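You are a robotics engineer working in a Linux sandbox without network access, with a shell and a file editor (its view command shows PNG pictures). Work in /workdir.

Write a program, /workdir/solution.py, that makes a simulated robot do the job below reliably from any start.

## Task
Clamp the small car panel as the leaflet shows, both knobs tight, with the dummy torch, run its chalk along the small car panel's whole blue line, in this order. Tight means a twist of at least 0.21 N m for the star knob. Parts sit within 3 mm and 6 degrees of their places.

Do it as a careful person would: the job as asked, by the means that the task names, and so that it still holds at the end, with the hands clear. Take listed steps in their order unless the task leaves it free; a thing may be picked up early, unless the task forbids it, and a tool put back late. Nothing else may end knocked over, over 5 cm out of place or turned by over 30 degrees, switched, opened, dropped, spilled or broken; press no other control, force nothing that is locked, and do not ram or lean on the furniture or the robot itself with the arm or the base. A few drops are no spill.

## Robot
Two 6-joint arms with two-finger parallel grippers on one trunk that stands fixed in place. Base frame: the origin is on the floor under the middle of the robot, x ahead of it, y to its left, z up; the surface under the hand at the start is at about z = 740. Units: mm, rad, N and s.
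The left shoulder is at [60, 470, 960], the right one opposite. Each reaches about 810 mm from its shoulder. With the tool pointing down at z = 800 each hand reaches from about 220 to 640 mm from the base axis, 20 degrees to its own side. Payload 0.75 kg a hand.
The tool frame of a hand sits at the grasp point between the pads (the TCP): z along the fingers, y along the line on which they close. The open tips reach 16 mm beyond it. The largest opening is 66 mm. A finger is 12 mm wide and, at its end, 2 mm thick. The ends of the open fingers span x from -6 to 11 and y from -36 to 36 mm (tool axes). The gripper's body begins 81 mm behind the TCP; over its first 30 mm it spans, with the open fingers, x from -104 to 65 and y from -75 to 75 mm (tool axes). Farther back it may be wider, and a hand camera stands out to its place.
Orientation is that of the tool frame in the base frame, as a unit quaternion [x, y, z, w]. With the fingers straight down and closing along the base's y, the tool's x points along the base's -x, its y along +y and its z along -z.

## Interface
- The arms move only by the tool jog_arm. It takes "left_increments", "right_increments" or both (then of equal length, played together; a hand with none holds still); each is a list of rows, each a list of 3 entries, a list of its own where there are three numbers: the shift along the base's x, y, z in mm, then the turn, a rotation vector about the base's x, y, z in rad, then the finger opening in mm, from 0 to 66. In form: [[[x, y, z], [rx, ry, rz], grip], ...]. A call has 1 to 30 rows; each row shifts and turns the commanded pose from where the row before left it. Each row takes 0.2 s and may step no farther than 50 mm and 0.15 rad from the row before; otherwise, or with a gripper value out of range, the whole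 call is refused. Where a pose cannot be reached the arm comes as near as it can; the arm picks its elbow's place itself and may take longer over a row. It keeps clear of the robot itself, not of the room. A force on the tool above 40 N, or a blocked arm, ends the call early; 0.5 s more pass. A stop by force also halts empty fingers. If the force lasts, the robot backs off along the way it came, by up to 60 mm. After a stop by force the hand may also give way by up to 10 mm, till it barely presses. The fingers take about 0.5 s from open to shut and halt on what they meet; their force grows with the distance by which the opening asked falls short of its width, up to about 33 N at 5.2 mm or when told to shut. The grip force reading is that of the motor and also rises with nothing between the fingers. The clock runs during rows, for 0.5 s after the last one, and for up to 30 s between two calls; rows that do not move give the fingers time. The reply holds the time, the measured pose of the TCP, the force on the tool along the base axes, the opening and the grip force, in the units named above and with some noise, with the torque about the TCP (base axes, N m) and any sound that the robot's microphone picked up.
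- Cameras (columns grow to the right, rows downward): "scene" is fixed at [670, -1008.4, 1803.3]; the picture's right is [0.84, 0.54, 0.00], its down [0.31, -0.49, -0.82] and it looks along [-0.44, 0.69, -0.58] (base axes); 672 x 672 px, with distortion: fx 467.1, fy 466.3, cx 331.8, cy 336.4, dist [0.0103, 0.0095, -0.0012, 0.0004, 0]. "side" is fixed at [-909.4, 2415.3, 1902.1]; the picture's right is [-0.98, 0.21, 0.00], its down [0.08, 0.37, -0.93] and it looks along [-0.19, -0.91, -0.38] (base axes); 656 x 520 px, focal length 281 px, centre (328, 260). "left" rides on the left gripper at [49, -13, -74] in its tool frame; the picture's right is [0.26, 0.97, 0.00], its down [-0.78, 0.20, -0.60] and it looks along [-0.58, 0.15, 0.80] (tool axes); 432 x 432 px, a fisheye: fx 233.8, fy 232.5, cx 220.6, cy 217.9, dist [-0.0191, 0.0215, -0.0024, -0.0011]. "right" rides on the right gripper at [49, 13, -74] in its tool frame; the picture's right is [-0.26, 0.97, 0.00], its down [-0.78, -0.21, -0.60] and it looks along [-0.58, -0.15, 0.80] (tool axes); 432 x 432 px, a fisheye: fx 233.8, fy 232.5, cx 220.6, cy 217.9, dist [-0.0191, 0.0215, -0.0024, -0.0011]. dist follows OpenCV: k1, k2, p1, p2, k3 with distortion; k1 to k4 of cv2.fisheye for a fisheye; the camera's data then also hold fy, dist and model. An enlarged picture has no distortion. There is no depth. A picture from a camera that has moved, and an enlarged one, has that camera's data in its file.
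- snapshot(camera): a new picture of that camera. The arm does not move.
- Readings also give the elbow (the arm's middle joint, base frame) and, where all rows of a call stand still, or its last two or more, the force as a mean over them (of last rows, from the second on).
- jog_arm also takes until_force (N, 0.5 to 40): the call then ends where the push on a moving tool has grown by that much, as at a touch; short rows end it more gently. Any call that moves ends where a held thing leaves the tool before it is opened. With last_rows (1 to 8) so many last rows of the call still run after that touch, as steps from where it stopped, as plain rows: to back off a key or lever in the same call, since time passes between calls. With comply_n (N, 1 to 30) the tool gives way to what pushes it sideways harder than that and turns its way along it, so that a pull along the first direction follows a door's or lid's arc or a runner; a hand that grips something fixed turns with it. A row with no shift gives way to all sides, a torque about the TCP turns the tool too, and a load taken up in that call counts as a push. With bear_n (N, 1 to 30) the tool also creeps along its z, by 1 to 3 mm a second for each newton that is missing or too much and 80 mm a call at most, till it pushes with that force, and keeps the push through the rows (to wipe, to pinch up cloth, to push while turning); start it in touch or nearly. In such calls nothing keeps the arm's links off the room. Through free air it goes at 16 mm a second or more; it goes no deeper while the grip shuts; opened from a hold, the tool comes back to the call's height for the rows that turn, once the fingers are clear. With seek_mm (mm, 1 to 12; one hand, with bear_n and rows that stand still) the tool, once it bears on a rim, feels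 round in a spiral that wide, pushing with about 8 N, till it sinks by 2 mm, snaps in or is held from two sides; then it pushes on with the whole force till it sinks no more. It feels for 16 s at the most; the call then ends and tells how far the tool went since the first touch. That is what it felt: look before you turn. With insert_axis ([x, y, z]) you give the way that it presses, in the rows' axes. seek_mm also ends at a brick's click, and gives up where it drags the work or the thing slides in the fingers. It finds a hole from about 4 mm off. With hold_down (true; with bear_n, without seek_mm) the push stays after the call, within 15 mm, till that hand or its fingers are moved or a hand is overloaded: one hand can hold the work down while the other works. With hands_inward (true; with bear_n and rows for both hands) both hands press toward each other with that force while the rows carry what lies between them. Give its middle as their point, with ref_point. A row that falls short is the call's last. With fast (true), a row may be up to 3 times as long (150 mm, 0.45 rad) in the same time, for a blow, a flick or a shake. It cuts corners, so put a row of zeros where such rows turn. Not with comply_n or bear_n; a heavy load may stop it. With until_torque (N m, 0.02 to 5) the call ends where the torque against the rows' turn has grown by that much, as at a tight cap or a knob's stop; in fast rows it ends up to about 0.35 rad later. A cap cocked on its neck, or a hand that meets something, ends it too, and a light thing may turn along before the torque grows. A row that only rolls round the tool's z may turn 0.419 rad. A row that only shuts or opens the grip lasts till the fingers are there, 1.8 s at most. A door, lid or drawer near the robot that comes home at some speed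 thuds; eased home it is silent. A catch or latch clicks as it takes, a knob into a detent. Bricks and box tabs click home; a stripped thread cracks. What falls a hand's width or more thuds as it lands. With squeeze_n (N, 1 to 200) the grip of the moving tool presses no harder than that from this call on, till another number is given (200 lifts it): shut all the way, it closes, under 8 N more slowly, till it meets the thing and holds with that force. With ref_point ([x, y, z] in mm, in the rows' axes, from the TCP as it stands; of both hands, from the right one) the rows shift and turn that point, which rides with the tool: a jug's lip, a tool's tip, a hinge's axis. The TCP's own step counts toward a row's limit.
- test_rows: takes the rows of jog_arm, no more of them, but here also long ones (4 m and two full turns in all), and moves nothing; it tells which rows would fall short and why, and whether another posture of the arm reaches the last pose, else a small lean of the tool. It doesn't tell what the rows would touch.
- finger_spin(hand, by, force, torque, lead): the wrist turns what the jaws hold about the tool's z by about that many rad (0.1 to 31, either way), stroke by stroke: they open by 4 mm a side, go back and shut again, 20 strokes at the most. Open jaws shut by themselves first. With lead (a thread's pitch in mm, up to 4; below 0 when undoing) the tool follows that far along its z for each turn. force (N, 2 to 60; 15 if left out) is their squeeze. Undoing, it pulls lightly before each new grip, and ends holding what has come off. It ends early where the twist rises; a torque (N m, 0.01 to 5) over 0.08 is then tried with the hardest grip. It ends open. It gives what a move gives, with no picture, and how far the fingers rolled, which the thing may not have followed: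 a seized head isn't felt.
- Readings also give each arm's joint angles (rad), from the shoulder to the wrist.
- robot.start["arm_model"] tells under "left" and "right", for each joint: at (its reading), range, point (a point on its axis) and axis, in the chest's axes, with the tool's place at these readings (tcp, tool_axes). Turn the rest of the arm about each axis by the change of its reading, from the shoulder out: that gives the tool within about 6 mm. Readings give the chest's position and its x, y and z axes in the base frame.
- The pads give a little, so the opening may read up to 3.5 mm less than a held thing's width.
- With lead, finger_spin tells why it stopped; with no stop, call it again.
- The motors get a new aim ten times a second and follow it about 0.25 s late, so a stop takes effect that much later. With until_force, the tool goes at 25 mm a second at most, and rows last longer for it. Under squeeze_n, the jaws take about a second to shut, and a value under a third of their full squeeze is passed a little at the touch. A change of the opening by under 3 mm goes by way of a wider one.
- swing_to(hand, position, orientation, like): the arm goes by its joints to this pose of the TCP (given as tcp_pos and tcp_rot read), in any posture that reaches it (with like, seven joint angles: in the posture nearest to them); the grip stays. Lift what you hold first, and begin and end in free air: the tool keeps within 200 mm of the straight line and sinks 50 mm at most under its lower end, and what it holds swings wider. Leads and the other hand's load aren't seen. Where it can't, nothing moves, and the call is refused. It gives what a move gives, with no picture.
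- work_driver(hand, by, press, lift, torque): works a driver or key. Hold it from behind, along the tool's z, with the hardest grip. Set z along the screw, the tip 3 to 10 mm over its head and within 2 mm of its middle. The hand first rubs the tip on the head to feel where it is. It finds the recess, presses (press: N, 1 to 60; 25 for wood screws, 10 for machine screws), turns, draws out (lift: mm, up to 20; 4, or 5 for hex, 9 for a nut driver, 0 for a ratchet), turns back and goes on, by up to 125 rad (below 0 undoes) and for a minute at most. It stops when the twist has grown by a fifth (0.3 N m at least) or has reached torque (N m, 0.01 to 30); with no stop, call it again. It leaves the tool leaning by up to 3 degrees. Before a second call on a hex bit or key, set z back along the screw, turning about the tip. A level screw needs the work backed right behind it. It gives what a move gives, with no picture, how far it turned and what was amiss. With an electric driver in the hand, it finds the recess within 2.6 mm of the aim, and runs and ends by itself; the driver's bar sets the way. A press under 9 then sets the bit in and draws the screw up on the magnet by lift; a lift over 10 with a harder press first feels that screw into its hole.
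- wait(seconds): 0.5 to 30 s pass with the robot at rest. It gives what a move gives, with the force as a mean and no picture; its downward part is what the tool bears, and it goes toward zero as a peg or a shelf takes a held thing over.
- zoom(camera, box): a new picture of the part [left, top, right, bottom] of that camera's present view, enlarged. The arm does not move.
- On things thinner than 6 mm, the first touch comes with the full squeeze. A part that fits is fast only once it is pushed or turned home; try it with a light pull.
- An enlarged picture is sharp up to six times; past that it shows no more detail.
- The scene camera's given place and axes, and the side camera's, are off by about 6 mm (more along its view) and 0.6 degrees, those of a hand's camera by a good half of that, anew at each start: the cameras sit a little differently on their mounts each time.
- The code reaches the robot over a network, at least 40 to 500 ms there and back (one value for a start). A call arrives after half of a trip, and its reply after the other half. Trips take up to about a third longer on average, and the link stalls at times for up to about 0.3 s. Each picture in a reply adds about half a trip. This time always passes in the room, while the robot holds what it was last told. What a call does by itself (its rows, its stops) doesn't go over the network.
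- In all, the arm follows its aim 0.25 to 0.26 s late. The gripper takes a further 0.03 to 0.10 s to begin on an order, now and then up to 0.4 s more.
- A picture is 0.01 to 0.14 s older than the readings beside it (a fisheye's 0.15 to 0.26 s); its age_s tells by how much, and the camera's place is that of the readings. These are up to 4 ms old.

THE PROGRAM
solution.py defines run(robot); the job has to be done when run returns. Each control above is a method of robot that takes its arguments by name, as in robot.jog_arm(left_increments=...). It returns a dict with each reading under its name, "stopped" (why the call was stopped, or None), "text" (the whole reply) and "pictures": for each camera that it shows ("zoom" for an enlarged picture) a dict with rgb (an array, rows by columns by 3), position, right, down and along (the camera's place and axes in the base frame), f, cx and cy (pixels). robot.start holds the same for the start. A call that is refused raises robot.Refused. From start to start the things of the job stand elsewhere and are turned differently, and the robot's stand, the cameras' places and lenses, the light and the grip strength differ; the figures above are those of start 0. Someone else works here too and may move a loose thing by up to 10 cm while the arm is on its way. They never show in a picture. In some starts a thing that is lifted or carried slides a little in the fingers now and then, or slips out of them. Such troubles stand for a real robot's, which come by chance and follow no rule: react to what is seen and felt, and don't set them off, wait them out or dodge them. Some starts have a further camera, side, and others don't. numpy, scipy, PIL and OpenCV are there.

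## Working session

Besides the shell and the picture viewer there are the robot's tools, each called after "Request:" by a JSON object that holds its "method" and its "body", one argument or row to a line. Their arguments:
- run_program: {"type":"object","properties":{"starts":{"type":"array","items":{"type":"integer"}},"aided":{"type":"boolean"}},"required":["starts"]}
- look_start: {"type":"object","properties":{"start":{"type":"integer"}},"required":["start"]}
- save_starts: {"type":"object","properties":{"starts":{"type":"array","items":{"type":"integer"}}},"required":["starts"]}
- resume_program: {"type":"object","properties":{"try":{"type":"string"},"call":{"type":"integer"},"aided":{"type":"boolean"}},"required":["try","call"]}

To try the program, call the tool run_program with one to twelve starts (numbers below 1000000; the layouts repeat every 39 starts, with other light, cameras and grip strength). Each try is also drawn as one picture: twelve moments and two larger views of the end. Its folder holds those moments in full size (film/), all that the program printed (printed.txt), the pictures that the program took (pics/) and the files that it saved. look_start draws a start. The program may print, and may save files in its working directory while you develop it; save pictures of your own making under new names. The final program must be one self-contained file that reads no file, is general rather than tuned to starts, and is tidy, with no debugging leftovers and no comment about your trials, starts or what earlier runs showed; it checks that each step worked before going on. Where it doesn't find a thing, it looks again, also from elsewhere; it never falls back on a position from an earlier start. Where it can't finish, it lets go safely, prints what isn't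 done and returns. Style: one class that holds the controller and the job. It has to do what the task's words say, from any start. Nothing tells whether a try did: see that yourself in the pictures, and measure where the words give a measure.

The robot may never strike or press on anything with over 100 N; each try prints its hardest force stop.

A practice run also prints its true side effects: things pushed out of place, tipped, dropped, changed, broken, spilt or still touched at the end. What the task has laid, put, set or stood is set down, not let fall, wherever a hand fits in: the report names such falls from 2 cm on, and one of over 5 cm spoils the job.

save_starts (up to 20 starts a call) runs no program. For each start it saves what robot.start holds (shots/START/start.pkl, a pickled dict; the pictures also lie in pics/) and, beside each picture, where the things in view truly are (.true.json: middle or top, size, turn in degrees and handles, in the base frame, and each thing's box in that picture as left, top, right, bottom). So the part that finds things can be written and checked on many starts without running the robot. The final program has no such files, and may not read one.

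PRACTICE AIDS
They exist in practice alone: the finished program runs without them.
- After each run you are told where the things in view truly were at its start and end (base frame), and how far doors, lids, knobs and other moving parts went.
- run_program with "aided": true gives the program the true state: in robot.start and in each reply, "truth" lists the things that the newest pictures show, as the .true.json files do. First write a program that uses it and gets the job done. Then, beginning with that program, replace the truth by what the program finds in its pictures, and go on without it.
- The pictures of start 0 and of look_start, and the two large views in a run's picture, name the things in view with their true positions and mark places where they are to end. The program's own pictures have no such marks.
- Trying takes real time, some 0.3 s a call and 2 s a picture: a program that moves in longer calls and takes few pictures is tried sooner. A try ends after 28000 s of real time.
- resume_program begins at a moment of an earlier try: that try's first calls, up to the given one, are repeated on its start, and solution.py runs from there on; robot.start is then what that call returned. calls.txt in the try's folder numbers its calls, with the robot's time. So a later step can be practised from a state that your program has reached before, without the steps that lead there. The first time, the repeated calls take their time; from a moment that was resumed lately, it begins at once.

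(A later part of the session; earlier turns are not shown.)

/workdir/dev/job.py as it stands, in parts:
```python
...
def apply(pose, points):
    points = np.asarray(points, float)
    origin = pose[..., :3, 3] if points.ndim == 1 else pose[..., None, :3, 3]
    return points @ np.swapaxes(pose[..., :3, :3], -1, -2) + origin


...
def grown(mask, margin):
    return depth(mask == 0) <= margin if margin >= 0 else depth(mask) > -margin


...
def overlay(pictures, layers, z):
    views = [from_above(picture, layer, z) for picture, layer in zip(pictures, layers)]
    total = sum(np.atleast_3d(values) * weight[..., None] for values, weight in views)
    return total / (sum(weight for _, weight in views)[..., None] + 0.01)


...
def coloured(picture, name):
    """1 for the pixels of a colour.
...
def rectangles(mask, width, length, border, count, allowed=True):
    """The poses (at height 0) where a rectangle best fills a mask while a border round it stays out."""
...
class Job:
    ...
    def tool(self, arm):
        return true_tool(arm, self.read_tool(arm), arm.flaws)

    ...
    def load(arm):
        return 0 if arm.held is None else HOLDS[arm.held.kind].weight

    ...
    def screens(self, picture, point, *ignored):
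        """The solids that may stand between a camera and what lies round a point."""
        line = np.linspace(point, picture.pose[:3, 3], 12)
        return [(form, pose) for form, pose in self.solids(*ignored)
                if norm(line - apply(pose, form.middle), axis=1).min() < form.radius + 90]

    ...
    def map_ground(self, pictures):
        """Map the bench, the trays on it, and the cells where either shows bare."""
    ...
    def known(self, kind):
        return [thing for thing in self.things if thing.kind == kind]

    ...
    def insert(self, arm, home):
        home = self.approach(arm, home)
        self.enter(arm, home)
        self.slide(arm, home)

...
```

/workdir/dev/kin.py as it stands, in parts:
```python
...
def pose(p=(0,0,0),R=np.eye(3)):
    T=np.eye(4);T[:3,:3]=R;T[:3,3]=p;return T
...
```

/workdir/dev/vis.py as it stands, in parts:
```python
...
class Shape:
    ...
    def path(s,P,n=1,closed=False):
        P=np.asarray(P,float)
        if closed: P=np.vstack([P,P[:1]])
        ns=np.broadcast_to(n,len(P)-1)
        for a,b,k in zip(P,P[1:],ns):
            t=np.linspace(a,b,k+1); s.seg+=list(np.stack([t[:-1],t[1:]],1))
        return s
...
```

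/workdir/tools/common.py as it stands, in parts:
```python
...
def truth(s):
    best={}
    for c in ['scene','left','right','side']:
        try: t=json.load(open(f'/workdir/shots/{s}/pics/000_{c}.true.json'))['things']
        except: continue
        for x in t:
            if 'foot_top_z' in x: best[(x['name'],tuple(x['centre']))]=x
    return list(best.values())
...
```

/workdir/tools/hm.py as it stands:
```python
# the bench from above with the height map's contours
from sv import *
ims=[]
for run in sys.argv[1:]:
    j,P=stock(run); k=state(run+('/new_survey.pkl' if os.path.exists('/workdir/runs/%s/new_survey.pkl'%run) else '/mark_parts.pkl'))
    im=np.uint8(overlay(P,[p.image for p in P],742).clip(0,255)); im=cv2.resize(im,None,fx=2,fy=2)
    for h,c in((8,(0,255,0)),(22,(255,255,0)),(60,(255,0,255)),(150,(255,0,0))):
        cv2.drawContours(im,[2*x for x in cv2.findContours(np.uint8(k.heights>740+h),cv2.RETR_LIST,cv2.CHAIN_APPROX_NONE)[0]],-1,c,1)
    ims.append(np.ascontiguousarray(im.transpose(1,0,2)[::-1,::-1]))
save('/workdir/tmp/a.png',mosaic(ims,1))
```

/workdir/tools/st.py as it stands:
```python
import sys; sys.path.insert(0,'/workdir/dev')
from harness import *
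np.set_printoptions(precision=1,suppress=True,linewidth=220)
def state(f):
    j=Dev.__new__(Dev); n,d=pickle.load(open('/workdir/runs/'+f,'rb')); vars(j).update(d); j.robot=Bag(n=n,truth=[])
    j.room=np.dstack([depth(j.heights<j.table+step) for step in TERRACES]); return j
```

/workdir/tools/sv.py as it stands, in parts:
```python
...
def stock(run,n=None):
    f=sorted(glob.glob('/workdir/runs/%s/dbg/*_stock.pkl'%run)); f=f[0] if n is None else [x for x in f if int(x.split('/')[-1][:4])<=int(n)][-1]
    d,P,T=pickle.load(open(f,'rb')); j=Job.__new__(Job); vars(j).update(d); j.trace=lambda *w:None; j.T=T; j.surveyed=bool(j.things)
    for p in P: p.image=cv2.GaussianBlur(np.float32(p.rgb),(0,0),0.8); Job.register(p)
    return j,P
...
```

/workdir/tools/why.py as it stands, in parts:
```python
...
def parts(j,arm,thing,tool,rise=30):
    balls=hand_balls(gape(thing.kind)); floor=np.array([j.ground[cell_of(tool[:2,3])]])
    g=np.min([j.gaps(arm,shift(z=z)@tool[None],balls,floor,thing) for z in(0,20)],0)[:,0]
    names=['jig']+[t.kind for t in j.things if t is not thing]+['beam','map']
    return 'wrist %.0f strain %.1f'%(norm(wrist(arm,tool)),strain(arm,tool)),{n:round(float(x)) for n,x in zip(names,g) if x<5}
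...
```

View /workdir/tmp/b.png

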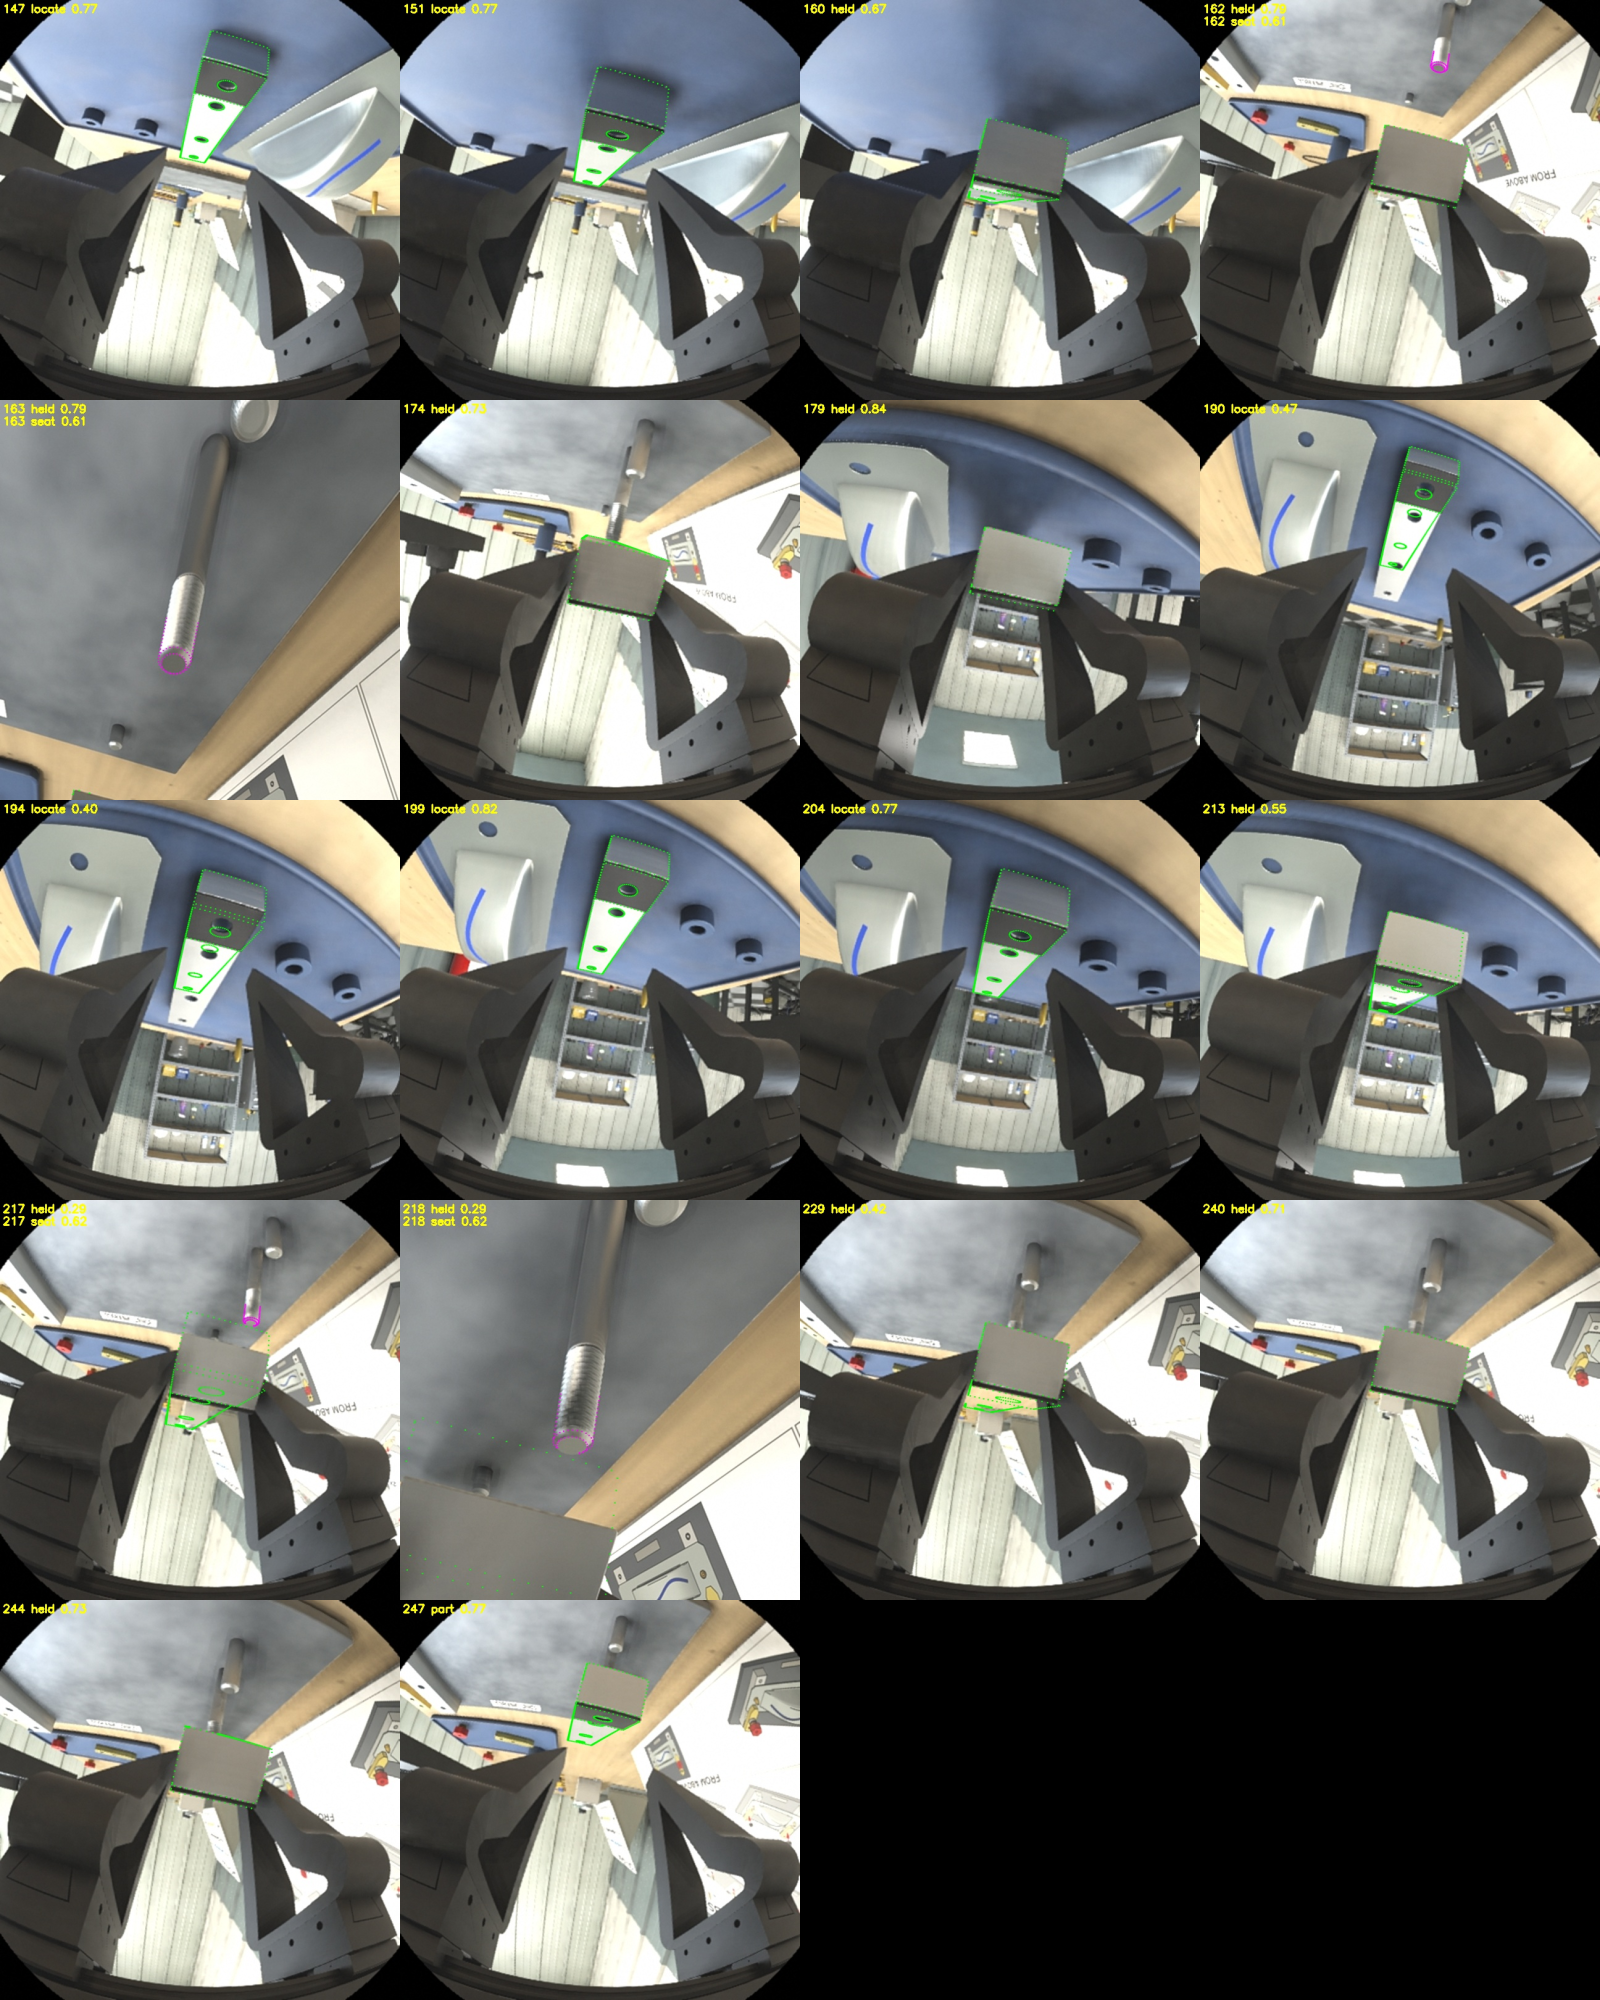

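View /workdir/tmp/a.png

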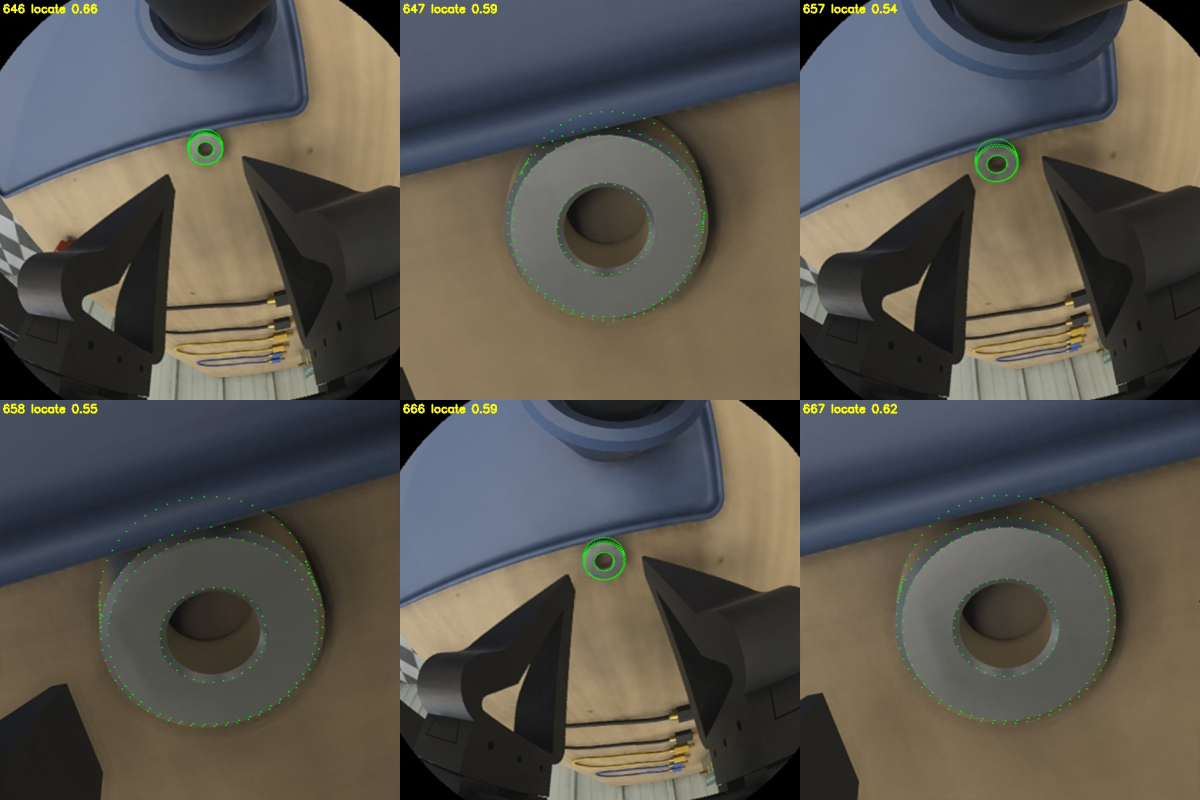

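```bash
cd /workdir; cat > tmp/q.py <<'E'
import sys; sys.path.insert(0,'tools')
from why import *
j=state('036_start56/mark_strap.pkl')
print([(t.kind,t.pose[:3,3]) for t in j.things if t.seat is None])
for n in (646,657,666):
    d=pickle.load(open('runs/036_start56/dbg/%04d_locate.pkl'%n,'rb')); p=d['pictures'][0]; tool=p.screens[0][1]
    th=[t for t in j.known('collar')]; th=min(th,key=lambda t:norm(t.pose[:2,3]-tool[:2,3]))
    print(tool.round(2).tolist(),p.pose[:3,3],parts(j,j.arms[1],th,tool), 'torch top in tool',apply(inv(tool)@j.known('torch')[0].pose,[0,0,130]))
E
python3 tmp/q.py; sed -n '645,652p' runs/036_start56/calls.txt | cut -c1-700; sed -n '1,169p' src/2_shapes.py
```

```text
[('knob', array([ 351.3, -130.3,  744.1])), ('knob', array([ 324. , -357.4,  739.2])), ('collar', array([ 483.3, -295.1,  738.1])), ('collar', array([ 543.1, -343.2,  739.3]))]
645 881.5 s wait
646 881.7 s snapshot
647 882.0 s zoom
648 884.0 s jog_arm
649 885.4 s jog_arm
650 886.9 s jog_arm
651 888.4 s jog_arm
652 889.8 s jog_arm
# ---------------------------------------------------------------- shapes
# A shape has edges that show in a picture, cones whose outline shows, and convex solids that hide and block.

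def circle(x, y, radius, count):
    return np.c_[x + radius * np.cos(around(count)), y + radius * np.sin(around(count))]


def box(x0, x1, y0, y1):
    return np.array([[x0, y0], [x1, y0], [x1, y1], [x0, y1]], float)


def level(outline, z):
    return np.c_[outline, np.full(len(outline), z)]


def edge(points, step=1.0):
    pieces = []
        marks = np.linspace(a, b, max(round(norm(np.subtract(a, b)) / step), 1) + 1)
        pieces += [('edge', piece) for piece in zip(marks, marks[1:])]
    return pieces


def rim(outline, z, step=1.0):
    return edge(level(np.vstack([outline, outline[:1]]), z), step)


def ring(x, y, z, radius):
    count = int(12 + 4 * radius)
    return rim(circle(x, y, radius / np.cos(np.pi / count), count), z, 5)


def solid(*layers):
    return [('solid', np.vstack(layers))]


def cone(x, y, z0, z1, r0, r1):
    return [('cone', (x, y, z0, z1, r0, r1))] + solid(level(circle(x, y, r0, 14), z0), level(circle(x, y, r1, 14), z1))


def prism(outline, z0, z1, step=1.0):
    uprights = [piece for x, y in outline for piece in edge([(x, y, z0), (x, y, z1)], step)]
    return rim(outline, z0, step) + rim(outline, z1, step) + uprights + solid(level(outline, z0), level(outline, z1))


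def shape(pieces):
    edges, cones, solids = ([data for kind, data in pieces if kind == wanted] for wanted in ('edge', 'cone', 'solid'))
    corners = np.vstack(solids)
    middle = (corners.min(0) + corners.max(0)) / 2
    return Bag(edges=np.reshape(edges, (-1, 2, 3)), cones=cones, hulls=solids, corners=corners, middle=middle,
               radius=norm(corners - middle, axis=1).max(),
               solids=[np.unique(ConvexHull(points).equations.round(5), axis=0) for points in solids])


def finger_shape(opening):
    pieces = []
    for side in (-1, 1):
        def placed(points):
            return (np.array(points) + [0, opening / 2, 0]) * [1, side, 1]
        tip = placed([[-12.3, 2.9, -15], [-1.6, 0, 16.1], [8.3, 0, 16.1], [8.3, 1.7, 16.1], [14.75, 14.9, -15],
                      [14.75, 2.9, -15], [-1.6, 1.7, 16.1], [-12.3, 14.9, -15]])
        waist = placed(level(box(-19, 21.5, 4.5, 23), -40))
        pieces += edge(tip[:5], 1.5) + solid(tip) + solid(tip[tip[:, 2] < 0], waist)
        pieces += solid(waist, placed(level(box(-23, 30, 5, 26), -48)), placed(level(box(-23, 29, 5, 26), -62)),
                        placed(level(box(-23, 23, 5, 26), -90)))
    return shape(pieces)


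PLATE, RAIL_X, DOWEL_Y, PIN_Y, STUD_Y, POST_Y, STUD_TOP = 15.0, 102.0, -74.8, -15.0, 47.2, 73.2, 72.8
DOME_TOP, CHALK_RADIUS, HOLDER = 52.4, 3.0, 55.0


def jig_shape():
    pieces = prism(box(-149.5, 149.5, -104.6, 104.6), 0, PLATE, 3) + rim(box(-35.25, 35.25, -95.4, -78.7), PLATE, 2)
    for x in (-RAIL_X, RAIL_X):
        for y, top, taper, tip in ((DOWEL_Y, 27, 3, 1.8), (POST_Y, 48, 3, 1.8), (STUD_Y, STUD_TOP, 0.9, 3.05)):
            pieces += cone(x, y, PLATE, top - taper, 3.95, 3.95)
            pieces += ring(x, y, PLATE, 3.95) + ring(x, y, top - taper, 3.95) + ring(x, y, top, tip)
        pieces += ring(x, STUD_Y, 53.3, 3.95)
    return shape(pieces)


def rail_shape():
    heel = box(-15, 15, 59.5, 89)
    return shape(prism(box(-15, 15, -89, 89), 0, 20, 2) + rim(heel, 22, 2) + solid(level(heel, 20), level(heel, 22))
                 + ring(0, -74, 20, 4.7) + ring(0, -14.3, 20, 5.6) + ring(0, 48, 20, 4.7) + ring(0, 74, 22, 4.7))


def pin(x, foot, top, radius):
    """What shows of a pin above a rim of some radius."""
    return (cone(x, 0, foot, top - 8, 5, 5) + cone(x, 0, top - 8, top, 5, 2) + ring(x, 0, foot, radius)
            + ring(x, 0, top, 2))


def blue_line(count, middle):
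    """Points along the panel's blue line, given the pose of its middle, and the dome's normal at each."""
    x = np.linspace(-66.2, 66.2, count)
    normals = np.c_[72.6 * x / 70 ** 2, 0 * x, 1 + 0 * x] @ middle[:3, :3].T
    points = np.c_[x, 11 * np.sin(np.pi * x / 66.2), -36.3 * (x / 70) ** 2]
    return apply(middle, points), normals / norm(normals, axis=1)[:, None]


def dome(top):
    """The panel's dome and its blue line, with the middle of that at a height."""
    line, normals = blue_line(70, shift(z=top))
    across = np.cross(np.gradient(line, axis=0), normals)
    across *= 2 / norm(across, axis=1)[:, None]
    x, y = grid(np.linspace(-82, 82, 11), [-27, 27])
    return edge(line + across, 9) + edge(line - across, 9) + solid(np.c_[x, y, top - 2.4 - 48 * (x / 82) ** 2])


def panel_shape():
    half = np.array([[-115, -45], [115, -45], [124, -36], [124, 36]])
    flange = np.vstack([half, -half])
    return shape(rim(flange, 2, 2) + rim(box(-82.15, 82.15, -28, 28), 2, 3) + ring(-RAIL_X, 0, 2, 5.9)
                 + ring(RAIL_X, 0, 2, 5.9) + solid(level(flange, 0), level(flange, 2)) + dome(DOME_TOP))


def strap_shape():
    outline = np.array([[-4.9, -41.5], [4.9, -41.5], [12, -28.6], [12, 41.5], [-12, 41.5], [-12, -28.6]])
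    return shape(prism(outline, 0, 12, 1.5) + ring(0, 1.6, 12, 4.7) + ring(0, 27.6, 12, 4.7))


def collar_shape():
    return shape(cone(0, 0, 0, 7.3, 11, 11) + ring(0, 0, 0, 11) + ring(0, 0, 7.3, 11) + ring(0, 0, 8, 10.3)
                 + ring(0, 0, 8, 5.2))


def knob_shape():
    star = circle(0, 0, 15.7 + 1.28 * np.cos(6 * around(96)), 96)
    pieces = rim(star, 9.1, 5) + rim(star, 22.7, 5) + ring(0, 0, 22.7, 4.5)
    pieces += cone(0, 0, 0, 9.1, 9, 9) + ring(0, 0, 0, 9) + ring(0, 0, 0, 4.5) + ring(0, 0, 9, 9)
    for outline in [circle(0, 0, 14.35, 12)] + [star[np.r_[-4:5:2, 44:53:2] + 16 * lobe] for lobe in range(3)]:
        pieces += solid(level(outline, 9.1), level(outline, 22.7))
    return shape(pieces)


def torch_shape():
    cones = ((0, 2.8, 0.8, 2.9), (2.8, 12.5, 2.9, 2.9), (12.5, 40.6, 3.9, 12.4), (40.6, 128.5, 12.4, 12.4))
    rings = ((0, 0.8), (2.8, 2.9), (12.5, 3.9), (50.5, 12.4), (112.1, 12.4), (122, 12.4), (128.5, 12.4), (130, 11))
    return shape(sum([cone(0, 0, *sizes) for sizes in cones] + [ring(0, 0, *sizes) for sizes in rings], []))


SHAPES = dict(jig=jig_shape(), rail=rail_shape(), pin=shape(pin(0, 0, 36, 5)), panel=panel_shape(), strap=strap_shape(),
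              collar=collar_shape(), knob=knob_shape(), torch=torch_shape(), holder=shape(cone(0, 0, 0, HOLDER, 20, 20)))


# ---------------------------------------------------------------- parts

def table(columns, **rows):
    return {kind: Bag(**dict(zip(columns.split(), row))) for kind, row in rows.items()}


def stance(colour, size, height, period=2 * np.pi, rest=np.eye(4), better=0):
    """A way for a part to rest.

    It has the colour, size and height of a patch that shows from above, the turn that leaves it the same, its pose on
    the ground, and the number of the better stance into which one hold can bring it (None if it must be pushed over).
    """
    return Bag(colour=colour, size=size, height=height, period=period, rest=rest, better=better)


def lying(height, middle, angle=np.pi / 2):
    return shift(-middle, 0, height) @ turn(Y, angle)


def edgewise(colour, width, length, height):
    return [stance(colour, (height, length), width - 4, rest=lying(width / 2, side * height, side * np.pi), better=None)
            for side in (0.5, -0.5)]Traceback (most recent call last):
  File "/workdir/tmp/q.py", line 6, in <module>
    d=pickle.load(open('runs/036_start56/dbg/%04d_locate.pkl'%n,'rb')); p=d['pictures'][0]; tool=p.screens[0][1]
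                                                                                                 ~~~~~~~~~^^^
TypeError: 'NoneType' object is not subscriptable
```

```bash
cd /workdir; grep -h "search torch" runs/03[156]_*/log.txt | cut -c1-150; cat tools/sv.py; head -16 runs/036_start56/log.txt | cut -c1-220;  python3 tools/hm.py 036_start56
```

```text
60 83 search torch ([539.0, -220.0], 0, 0.67)
60 90 search torch ([557.0, -276.0], 0, 0.51)
60 91 search torch ([557.0, -371.0], 0, 0.55)
60 94 search torch ([499.0, -230.0], 0, 0.66)
60 106 search torch ([572.0, -317.0], 0, 0.64)
60 93 search torch ([568.0, -279.0], 0, 0.48)
639 881 search torch
647 897 search torch ([572.0, -292.0], 0, 0.49)
653 907 search torch ([578.0, -297.0], 0, 0.48)
655 911 search torch
657 918 search torch
669 940 search torch ([576.0, -305.0], 0, 0.58)
60 103 search torch ([556.0, -369.0], 0, 0.62)
60 83 search torch ([608.0, -233.0], 0, 0.6)
60 94 search torch ([583.0, -310.0], 0, 0.73)
488 714 search torch ([316.0, 353.0], 1, 0.65)
495 730 search torch
497 735 search torch
499 744 search torch
60 94 search torch ([554.0, -276.0], 0, 0.71) ([524.0, -279.0], 0, 0.42) ([590.0, -716.0], 0, 0.49)
60 109 search torch ([569.0, -315.0], 0, 0.73)
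60 108 search torch ([552.0, -279.0], 0, 0.69)
832 1336 search torch
834 1343 search torch
836 1352 search torch
60 104 search torch ([549.0, -276.0], 0, 0.68)
773 1226 search torch ([577.0, -300.0], 0, 0.57)
60 106 search torch ([555.0, -369.0], 0, 0.73)
60 103 search torch ([557.0, -277.0], 0, 0.69)
435 720 search torch
437 726 search torch
439 735 search torch
60 87 search torch ([614.0, -231.0], 0, 0.74)
60 109 search torch ([569.0, -315.0], 0, 0.72)
60 120 search torch ([550.0, -277.0], 0, 0.69)
60 95 search torch ([558.0, -272.0], 0, 0.67)
60 93 search torch
1187 1767 search torch ([492.0, -167.0], 0, 0.47)
1191 1805 search torch ([505.0, -222.0], 0, 0.51)
1193 1819 search torch ([505.0, -222.0], 0, 0.58)
1195 1841 search torch ([499.0, -234.0], 0, 0.68)
60 102 search torch ([558.0, -276.0], 0, 0.69)
60 88 search torch ([614.0, -231.0], 0, 0.74)
# offline search on the pictures that a run pickled at take_stock
from st import *
from common import *
KIND={'jig rail':'rail','locating pin':'pin','small car panel':'panel','jig strap':'strap','thrust collar':'collar','star knob':'knob','dummy torch':'torch'}
def stock(run,n=None):
    f=sorted(glob.glob('/workdir/runs/%s/dbg/*_stock.pkl'%run)); f=f[0] if n is None else [x for x in f if int(x.split('/')[-1][:4])<=int(n)][-1]
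    d,P,T=pickle.load(open(f,'rb')); j=Job.__new__(Job); vars(j).update(d); j.trace=lambda *w:None; j.T=T; j.surveyed=bool(j.things)
    for p in P: p.image=cv2.GaussianBlur(np.float32(p.rgb),(0,0),0.8); Job.register(p)
    return j,P
if __name__=='__main__':
  for run in sys.argv[1:]:
    j,P=stock(run); t=time.time()
    if os.environ.get('V'): j.trace=lambda *w:print('  ',*w) if w[0] in('search',) and w[1] in os.environ['V'] else None
    j.map_ground(P); j.take_stock(P,PARTS); T=truth(int(run.split('start')[1])%39)
    print(run,'t%.0f'%(time.time()-t),*['%s%d %.0f(%.2f)'%(x.kind,x.stance,min([norm(j.middle(x)-t['centre']) for t in T if KIND.get(t['name'])==x.kind],default=-1),x.merit) for x in j.things if x.kind!='holder'],'truth',sum(t['name'] in KIND for t in T))
    pickle.dump((0,{k:v for k,v in vars(j).items() if k not in('trace','room','cands')}),open('/workdir/runs/%s/new_survey.pkl'%run,'wb'))
20 22 jig [0.83, 0.64, 0.81, 0.56, 0.2, 0.36, 0.41, 0.41]
30 44 calib [0.87, 0.81, 0.83, 0.84, 0.83, 0.78, 0.79, 0.81, 0.86] [0.57, 0.56, 0.64, 0.72, 0.6, 0.52, 0.6, 0.61, 0.55]
30 44 flaws [  1.2  -0.5  -3.  -31.7  -0.7  39.1  -2.7  -8.7] [ 0.  0. -0. -0. -0. -0. -0.  0.] [510.3  83.2 740.7]
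60 93 calib [0.88, 0.81, 0.83, 0.84, 0.83, 0.87, 0.79, 0.81, 0.86, 0.78, 0.81, 0.85, 0.74, 0.76, 0.81, 0.74]
60 93 flaws [ -1.8  -8.7   0.9 -32.7  -2.3  44.6  -2.6  11.6] [-21.1 -11.9   9.8  28.8  36.3  27.9  -7.4  32.9] [507.   83.  741.2]
60 93 calib [0.88, 0.81, 0.83, 0.84, 0.83, 0.87, 0.79, 0.81, 0.86, 0.78, 0.81, 0.85, 0.74, 0.76, 0.8, 0.74]
60 93 flaws [ -1.9  -8.9   1.  -32.8  -2.4  44.8  -2.7  12.2] [-21.2 -12.    9.8  29.2  36.3  27.9  -7.4  33. ] [506.9  83.  741.3]
60 93 search panel ([569.0, 413.0], 0, 0.89)
60 93 search torch
60 93 search rail ([381.0, 230.0], 0, 0.82) ([432.0, 500.0], 0, 0.76) ([430.0, 500.0], 0, 0.65) ([379.0, 231.0], 0, 0.63)
60 93 search strap ([463.0, -167.0], 0, 0.91) ([310.0, -4.0], 0, 0.87) ([310.0, -8.0], 0, 0.63) ([460.0, -166.0], 0, 0.61)
60 93 search knob ([351.0, -130.0], 0, 0.81) ([324.0, -357.0], 0, 0.8)
60 93 search pin ([375.0, 557.0], 0, 0.8) ([766.0, 344.0], 0, 0.79)
60 93 search collar ([483.0, -295.0], 0, 0.78) ([543.0, -343.0], 0, 0.71) ([671.0, -492.0], 0, 0.47)
61 124 MARK parts real 235 cpu 41
61 124 == plan rail left 0.0 tilt 14 [0.0, 0.0, 0.0] [381.  229.9 738.3] 0 [404.9  84.5 756.3] True
```

View /workdir/tmp/a.png

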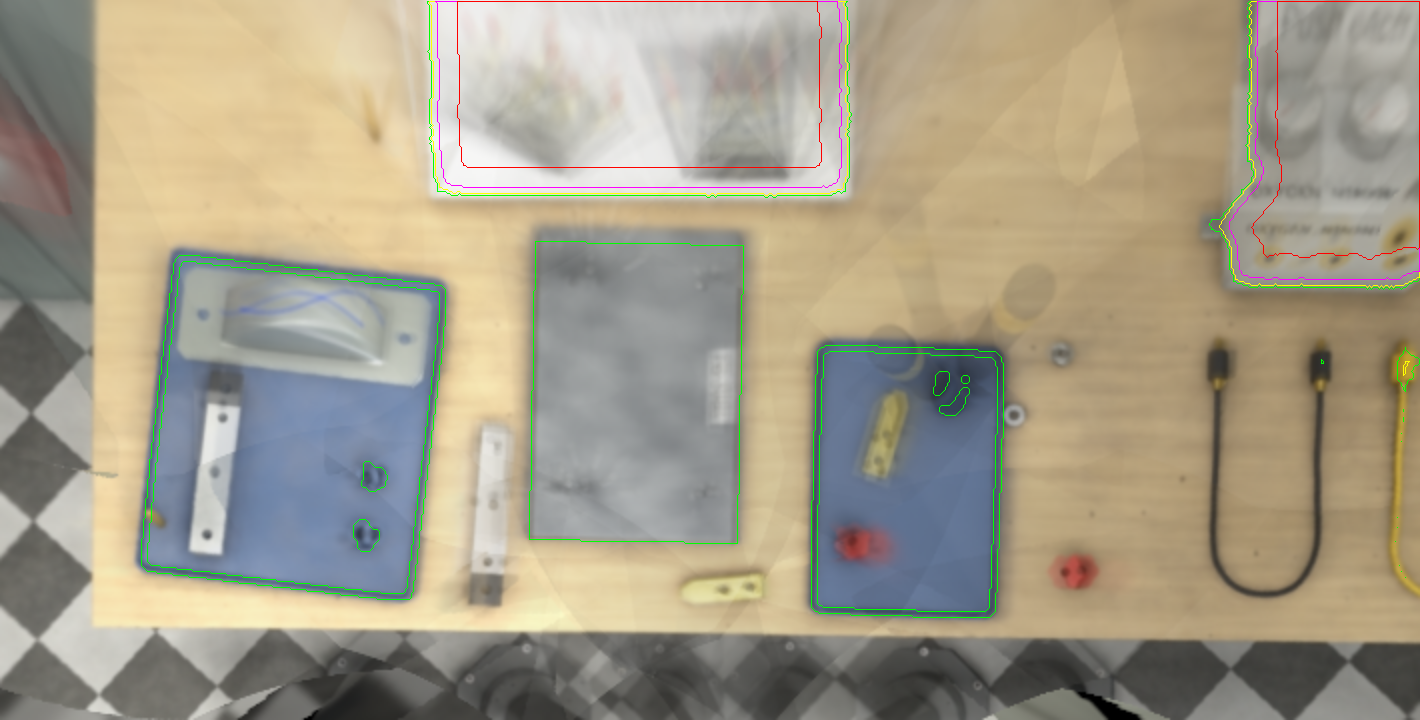

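```bash
cd /workdir; cat src/4_maps.py src/6_calib.py
```

```text
# ---------------------------------------------------------------- the bench from above

CELL = 2.0
TERRACES = np.r_[0:30:5, 40:260:20]
MAP_X, MAP_Y = np.meshgrid(np.arange(180, 900, CELL), np.arange(-700, 720, CELL))


def cell_of(points):
    """The map's (row, column) indices of points."""
    index = np.round((np.asarray(points)[..., :2] - [MAP_X[0, 0], MAP_Y[0, 0]]) / CELL).astype(int)
    return np.clip(index[..., 1], 0, MAP_X.shape[0] - 1), np.clip(index[..., 0], 0, MAP_X.shape[1] - 1)


def depth(mask):
    """How far each cell lies within a mask."""
    return CELL * np.minimum(cv2.distanceTransform(np.uint8(mask), cv2.DIST_L2, 5), 999)


def grown(mask, margin):
    return depth(mask == 0) <= margin if margin >= 0 else depth(mask) > -margin


def hull_of(mask):
    """The convex hull of a mask, without its specks and hairs."""
    mask = cv2.morphologyEx(np.uint8(mask), cv2.MORPH_OPEN, np.ones((3, 3)))
    _, labels, stats, _ = cv2.connectedComponentsWithStats(mask)
    points = cv2.findNonZero(mask * (stats[labels, cv2.CC_STAT_AREA] > 800))
    return cv2.fillConvexPoly(0 * mask, cv2.convexHull(points), 1) > 0


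def open_view(picture):
    """1 for the pixels that the fingers leave free."""
    rows, columns = picture.image.shape[:2]
    mask = framed(picture, np.dstack(np.meshgrid(range(columns), range(rows)))) > silhouette(picture, *picture.screens[0])
    return cv2.erode(np.float32(mask), np.ones((5, 5)))


def from_above(picture, layers, z):
    """Layers of a picture laid out on the map at a height, and how well the picture shows each cell."""
    points = np.dstack([MAP_X, MAP_Y, np.full(MAP_X.shape, z)])
    pixels = project(picture, points)
    rays = picture.pose[:3, 3] - points
    return sample(layers, pixels), sample(open_view(picture), pixels) * (rays[..., 2] / norm(rays, axis=2)) ** 4


def overlay(pictures, layers, z):
    views = [from_above(picture, layer, z) for picture, layer in zip(pictures, layers)]
    total = sum(np.atleast_3d(values) * weight[..., None] for values, weight in views)
    return total / (sum(weight for _, weight in views)[..., None] + 0.01)


def tint(colours):
    """Log ratios of red to green and of green to blue, and log brightness."""
    red, green, blue = np.moveaxis(np.log(colours + 8), -1, 0)
    return np.stack([red - green, green - blue, (red + green + blue) / 3], -1)


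def coloured(picture, name):
    """1 for the pixels of a colour.

    Tints count from that of the jig's plate, in units of the wood's yellowness, and brightness from that of the wood.
    """
    if picture.hues is None:
        picture.hues = (tint(picture.image) - picture.arm.cast) / [picture.arm.warmth, picture.arm.warmth, 1]
    red, yellow, light = np.moveaxis(picture.hues, -1, 0)
    window = np.ones((int(picture.focal[0] / 8),) * 2)
    warmer = cv2.morphologyEx(cv2.blur(yellow, (3, 3)), cv2.MORPH_TOPHAT, window)
    return np.float32(dict(wood=(np.abs(yellow - 1.05) < 0.4) & (np.abs(red - 0.52 * yellow) < 0.22),
                           blue=(yellow < -0.4) & (red < -0.2),
                           ink=yellow - 1.3 * red < -0.8,
                           grey=(np.abs(yellow - 0.15) < 0.5) & (np.abs(red) < 0.35),
                           yellow=(yellow > 0.9) & (yellow - 1.9 * red > 0.55),
                           gold=(yellow + warmer > 2.1) & (red > 0.25 * yellow),
                           red=red - 0.52 * yellow > 1.3,
                           dark=light < -0.85,
                           pale=(np.abs(yellow - 0.15) < 0.5) & (cv2.morphologyEx(light, cv2.MORPH_TOPHAT, np.ones((61, 61))) > 0.25),
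                           shade=cv2.morphologyEx(light, cv2.MORPH_BLACKHAT, np.ones((15, 15))) > 0.12)[name])


def silhouette(picture, form, pose):
    mask = np.zeros(picture.image.shape[:2], np.uint8)
    for corners in form.hulls:
        pixels = np.clip(project(picture, apply(pose, corners)), -9999, 9999)
        cv2.fillConvexPoly(mask, cv2.convexHull(pixels.round().astype(np.int32)), 1)
    return mask


def contrast(picture, form, pose, names, known):
    """How much more of some colours lies within a shape's silhouette than just round it, leaving out known solids there."""
    inner = silhouette(picture, form, pose)
    pixels = picture.focal[0] / norm(pose[:3, 3] - picture.pose[:3, 3])
    distance = cv2.distanceTransform(1 - inner, cv2.DIST_L2, 3)
    outer = (distance > 1 + pixels) & (distance < 3 + 6 * pixels)
    for other in known:
        outer &= silhouette(picture, *other) == 0
    colour, free = np.max([coloured(picture, name) for name in names], 0), open_view(picture)
    within, without = ((colour * free * zone).sum() / ((free * zone).sum() + 1) for zone in (inner, outer))
    return within - without


def patch(width, length, yaw, size):
    """A map kernel that is 1 inside a turned rectangle."""
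    x, y = np.meshgrid(*[np.arange(-size, size + 1) * CELL] * 2)
    across, along = x * np.cos(yaw) + y * np.sin(yaw), y * np.cos(yaw) - x * np.sin(yaw)
    return np.float32((np.abs(across) <= width / 2) & (np.abs(along) <= length / 2))


def rectangles(mask, width, length, border, count, allowed=True):
    """The poses (at height 0) where a rectangle best fills a mask while a border round it stays out."""
    size = int((np.hypot(width, length) / 2 + 1.5 * border) / CELL)
    yaws = around(72)[:36] if width != length else [0.0]
    best, best_yaw = np.full(mask.shape, -1.0), np.zeros(mask.shape)
    for yaw in yaws:
        inner = patch(width, length, yaw, size)
        outer = patch(width + 2 * border, length + 2 * border, yaw, size) - inner
        score = cv2.filter2D(np.float32(mask), -1, inner / inner.sum() - outer / outer.sum())
        best_yaw[score > best] = yaw
        best = np.maximum(best, score)
    poses, best = [], best * allowed
    while len(poses) < count and best.max() > 0.06:
        cell = np.unravel_index(best.argmax(), best.shape)
        poses.append(shift(MAP_X[cell], MAP_Y[cell]) @ turn(Z, best_yaw[cell]))
        local = apply(inv(poses[-1]), np.dstack([MAP_X, MAP_Y, 0 * MAP_X]))
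        best[(np.abs(local[..., 0]) < width) & (np.abs(local[..., 1]) < max(0.7 * length, width))] = 0
    return poses


    # ------------------------------------------------------------ calibration

    @staticmethod
    def find_mount(arm, pictures):
        """Find where a camera sits on its hand from where the fingertips show."""
        nominal = arm.mount
        doubt = spread(3, 0.005, nominal)
        hand = np.eye(4)
        for blurs, trust in (((6, 4, 2.5, 1.5), 0.2), ((2, 1, 0.5, 0.2), 1)):
            stiffness, pull = inv(doubt), np.zeros(6)
            for picture in pictures:
                view = Bag(**{**vars(picture), 'pose': nominal, 'screens': []})
                result = fit([view], finger_shape(picture.opening), np.eye(4), doubt, blurs, start=hand)
                weight = trust * result.score ** 8
                stiffness += weight * (inv(result.doubt) - inv(doubt))
                pull += weight * inv(result.doubt) @ untwist(result.pose)
            hand = twist(np.linalg.solve(stiffness, pull))
        arm.mount = inv(hand) @ nominal

    def sight_jig(self, picture, jig):
        """Fit the jig in a picture, allowing for a wrist that stands and points elsewhere than is thought."""
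        tool = self.register(picture).pose @ inv(picture.arm.mount)
        doubt = spread(8, 0.04, inv(jig) @ tool @ shift(z=-HAND))
        sight = max((fit([picture], SHAPES['jig'], jig, doubt, np.geomspace(blur, 0.8, 8)) for blur in (16, 8, 3)),
                    key=lambda one: one.score)
        sight.picture, sight.seen = picture, inv(tool) @ sight.pose
        sight.weights = np.linalg.cholesky(inv(sight.doubt + spread(1.3, 0.004, inv(sight.seen)))).T
        return sight

    @staticmethod
    def jig_shown(picture, pose):
        """How much of the jig's edges a picture shows, in pixels."""
        return 3 * visible(picture, SHAPES['jig'], pose).weight.sum()

    def find_jig(self, pictures):
        """Look for a grey plate of the jig's size, and take it if the jig's edges are there."""
        grey = [np.float32(norm(tint(picture.image)[..., :2], axis=2) < 0.16) for picture in pictures]
        mask = overlay(pictures, grey, self.table + PLATE)[..., 0]
        sights = []
        for place in rectangles(mask, 300, 210, 30, 2):
            place = shift(z=self.table) @ place
            for picture in sorted(pictures, key=lambda picture: -self.jig_shown(picture, place))[:2]:
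                sights += [self.sight_jig(picture, place @ turn(Z, yaw)) for yaw in (0, np.pi)]
        self.trace('jig', [round(float(s.score), 2) for s in sights])  #DBG
        best = max(sights, key=lambda sight: sight.score, default=None)
        if best is not None and best.score > 0.55:
            self.jig = shift(*best.pose[:2, 3], self.table) @ turn(Z, heading(best.pose))

    def calibrate(self, pictures, yaws=(0,)):
        """Find the arms' flaws and the jig's pose that explain the pictures best; an odd sight counts for little."""
        pictures = [picture for picture in pictures if self.jig_shown(self.register(picture), self.jig) > 550]
        options = [(jig, [self.sight_jig(picture, jig) for picture in pictures]) for jig in self.jig @ turn(Z, yaws)]
        self.trace('calib', *[[round(float(s.score), 2) for s in o[1]] for o in options])  #DBG
        jig, sights = max(options, key=lambda option: sum(sight.score for sight in option[1]))
        sights = [sight for sight in sights if sight.score > 0.55]

        def misfit(values):
            for arm, flaws in zip(self.arms, values[:16].reshape(2, 8)):
                arm.flaws = flaws * FLAWS
            self.jig = shift(*jig[:2, 3], self.table) @ shift(*values[16:19] * [50, 50, 2]) @ turn(Z, heading(jig) + values[19])
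            views = np.array([true_tool(one.picture.arm, one.picture.read, one.picture.arm.flaws) for one in sights])
            misses = np.array([one.weights @ untwist(inv(self.jig) @ view @ one.seen) for one, view in zip(sights, views)])
            oddness = (misses ** 2).sum(1, keepdims=True) / 12
            return np.r_[values, np.ravel(misses * np.sqrt(np.log1p(oddness) / oddness))]

        if sum(sight.picture.arm is pictures[-1].arm for sight in sights) < 3:
            raise LookupError('the trim jig does not show plainly')
        misfit(least_squares(misfit, np.zeros(20)).x)
        self.trace('flaws', *[a.flaws * 1e3 for a in self.arms], self.jig[:3, 3])  #DBG

    def learn_colours(self, arm, pictures):
        plate, bench = [], []
        for picture in pictures:
            tints, free = tint(picture.image), open_view(picture) > 0
            plate.append(tints[free & (silhouette(picture, SHAPES['jig'], self.jig) > 0)])
            bench.append(tints[free])
        grey, bench = np.median(np.vstack(plate), 0), np.vstack(bench)
        wood = np.median(bench[bench[:, 1] - grey[1] > 0.14], 0)
        arm.cast, arm.warmth = np.r_[grey[:2], wood[2]], wood[1] - grey[1]

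    def trace(self, *words):  #DBG
        print(*words)  #DBG
```

```bash
cd /workdir; cat > tools/tp.py <<'E'
from sv import *
for d in sorted(glob.glob('/workdir/runs/03[156]_*')):
    run=d.split('/')[-1]
    try: j,P=stock(run)
    except Exception as e: print(run,e); continue
    T=[t for t in truth(int(run.split('start')[1])%39) if t['name']=='dummy torch'][0]['centre']
    j.map_ground(P); L=[coloured(p,'dark') for p in P]; o=[]
    M={h:overlay(P,L,j.ground+h)[...,0] for h in(30,50,70,90,105,128)}
    for name,m,s in [(h,M[h],z) for h,z in((30,40),(50,40),(70,24),(90,24),(128,20))]+[('mean',sum(M.values())/6,24)]:
        R=rectangles(m,s,s,10,8,grown(j.bench,-15)); dd=[norm(r[:2,3]-T[:2]) for r in R]; k=int(np.argmin(dd)); o.append('%s:#%d %.0f'%(name,k,dd[k]))
    print(run,*o,sep='\t',flush=True)
E
timeout 550 python3 tools/tp.py
```

```text
031_start1 list index out of range
031_start13 list index out of range
031_start15 list index out of range
031_start17 list index out of range
031_start18 list index out of range
031_start4 list index out of range
031_start5 list index out of range
031_start8 list index out of range
035_start0	30:#0 25	50:#0 17	70:#0 8	90:#0 13	128:#2 8	mean:#0 8
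035_start13	30:#0 16	50:#0 8	70:#0 4	90:#0 11	128:#0 2	mean:#0 3
035_start18	30:#0 24	50:#0 13	70:#0 2	90:#0 10	128:#1 1	mean:#0 3
035_start2	30:#0 14	50:#0 11	70:#0 7	90:#0 15	128:#0 6	mean:#0 7
035_start3	30:#0 10	50:#0 7	70:#0 7	90:#0 16	128:#0 6	mean:#0 5
035_start5	30:#0 26	50:#0 18	70:#0 4	90:#1 8	128:#0 2	mean:#0 4
035_start7	30:#0 17	50:#0 9	70:#0 3	90:#0 9	128:#0 4	mean:#0 10
035_start8	30:#5 32	50:#1 24	70:#0 3	90:#1 2	128:#0 3	mean:#0 2
036_start18	30:#0 24	50:#0 13	70:#0 2	90:#0 9	128:#1 1	mean:#0 3
036_start48	30:#1 10	50:#0 8	70:#0 7	90:#0 16	128:#0 4	mean:#0 4
036_start49	30:#0 22	50:#0 12	70:#0 4	90:#0 8	128:#0 5	mean:#0 4
036_start56	30:#0 6	50:#0 16	70:#0 12	90:#1 17	128:#0 35	mean:#0 13
036_start7	30:#0 19	50:#0 9	70:#0 3	90:#1 9	128:#0 4	mean:#0 6
036_start8	30:#5 34	50:#1 24	70:#0 3	90:#1 4	128:#0 3	mean:#0 4
```

```bash
cd /workdir; cat > tools/cr.py <<'E'
from st import *
import re
for d in sorted(glob.glob('/workdir/runs/03[1-9]_*')+glob.glob('/workdir/runs/029_*')):
    if not os.path.exists(d+'/log.txt'): continue
    L=open(d+'/log.txt').read().splitlines(); o=[]; first=False
    for l in L:
        w=l.split()
        if '== plan rail' in l: o.append([d[-11:],'tilt',w[8]]); first=True
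        elif ' gripped ' in l: t0=float(w[1])
        elif ' held rail' in l and o:
            if first:
                f=glob.glob(d+'/dbg/%04d_held.pkl'%int(w[0])); first=False
                if f:
                    k=pickle.load(open(f[0],'rb')); p=k['pictures'][0]; o[-1]+=['y',round(apply(inv(k['sight'].pose)@p.pose@inv(p.arm.mount),PINCH[:3,3])[1]),'z',round(apply(inv(k['sight'].pose)@p.pose@inv(p.arm.mount),PINCH[:3,3])[2])]
            o[-1].append('%ds:%s'%(float(w[1])-t0,re.findall(r'\[([^\]]*)\]',l)[0].split()[4]))
    for x in o:
        if 'y' in x and abs(x[4]-3)>15: print(*x[:16])
E
python3 tools/cr.py
```

```text
029_start17 tilt -34 y 35 z 8 2s:0.6 8s:-0.7 24s:-0.2 37s:-0. 51s:-0. 66s:-0.2 81s:-0.1 94s:0.1 108s:-0.2
/029_start8 tilt 48 y 35 z 10 1s:8.1 10s:0.2 25s:4.8 35s:0.1
031_start17 tilt 50 y 60 z 11 2s:-0.6 8s:-0.5 19s:-0.4 54s:-1.1
/031_start8 tilt 54 y 30 z 8 2s:-2. 11s:-1.7 18s:-1.3 31s:-0.9 39s:-0.7 48s:-0.6 57s:-0.6 67s:-0.5 76s:-0.4
/031_start8 tilt 41 y 58 z 11 2s:-1. 11s:0.2 24s:0.3 35s:0.4 42s:0.4 47s:0.5 59s:0.6 63s:0.6 67s:0.7
/031_start8 tilt -45 y 44 z 11 2s:1.5 19s:0.9 30s:0.7 43s:0.6 53s:0.5 65s:0.5 73s:0.4 81s:0.4 90s:0.3
/031_start8 tilt 54 y 27 z 12 2s:-1.3 14s:4.7 22s:6.7 31s:6.6 38s:6.4 43s:6.3 49s:6. 60s:5.8 65s:5.7
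/031_start8 tilt 41 y 59 z 11 2s:5.6 12s:4.8 26s:9.2 39s:23.2 49s:31.8 57s:39.8 70s:49.9 76s:49.4 90s:49.5
035_start18 tilt 54 y 31 z 11 2s:-0.7 9s:-0.5 23s:-0.3 40s:-0.9
/035_start8 tilt 54 y 45 z 11 2s:0.1 11s:1.3 23s:3. 33s:3.8 49s:1. 57s:3.3 63s:3.3 70s:2.4 76s:3.7
036_start18 tilt 54 y 31 z 12 2s:-0.8 10s:-0.5 27s:-0.2 44s:1.6
036_start56 tilt 50 y 59 z 9 2s:1. 8s:10.1 20s:21.1 38s:12.7
036_start56 tilt 45 y 63 z 12 2s:-0.6 17s:-5.1 31s:2.6 46s:18.4 51s:27.3
036_start56 tilt 45 y 59 z 9 0s:-0.5 25s:-0.8 32s:-0.2 39s:0.3 44s:0.6 51s:1.4
/036_start8 tilt 54 y 45 z 11 1s:-0.8 10s:8.6 22s:14.3 30s:15.9 43s:15.6
```

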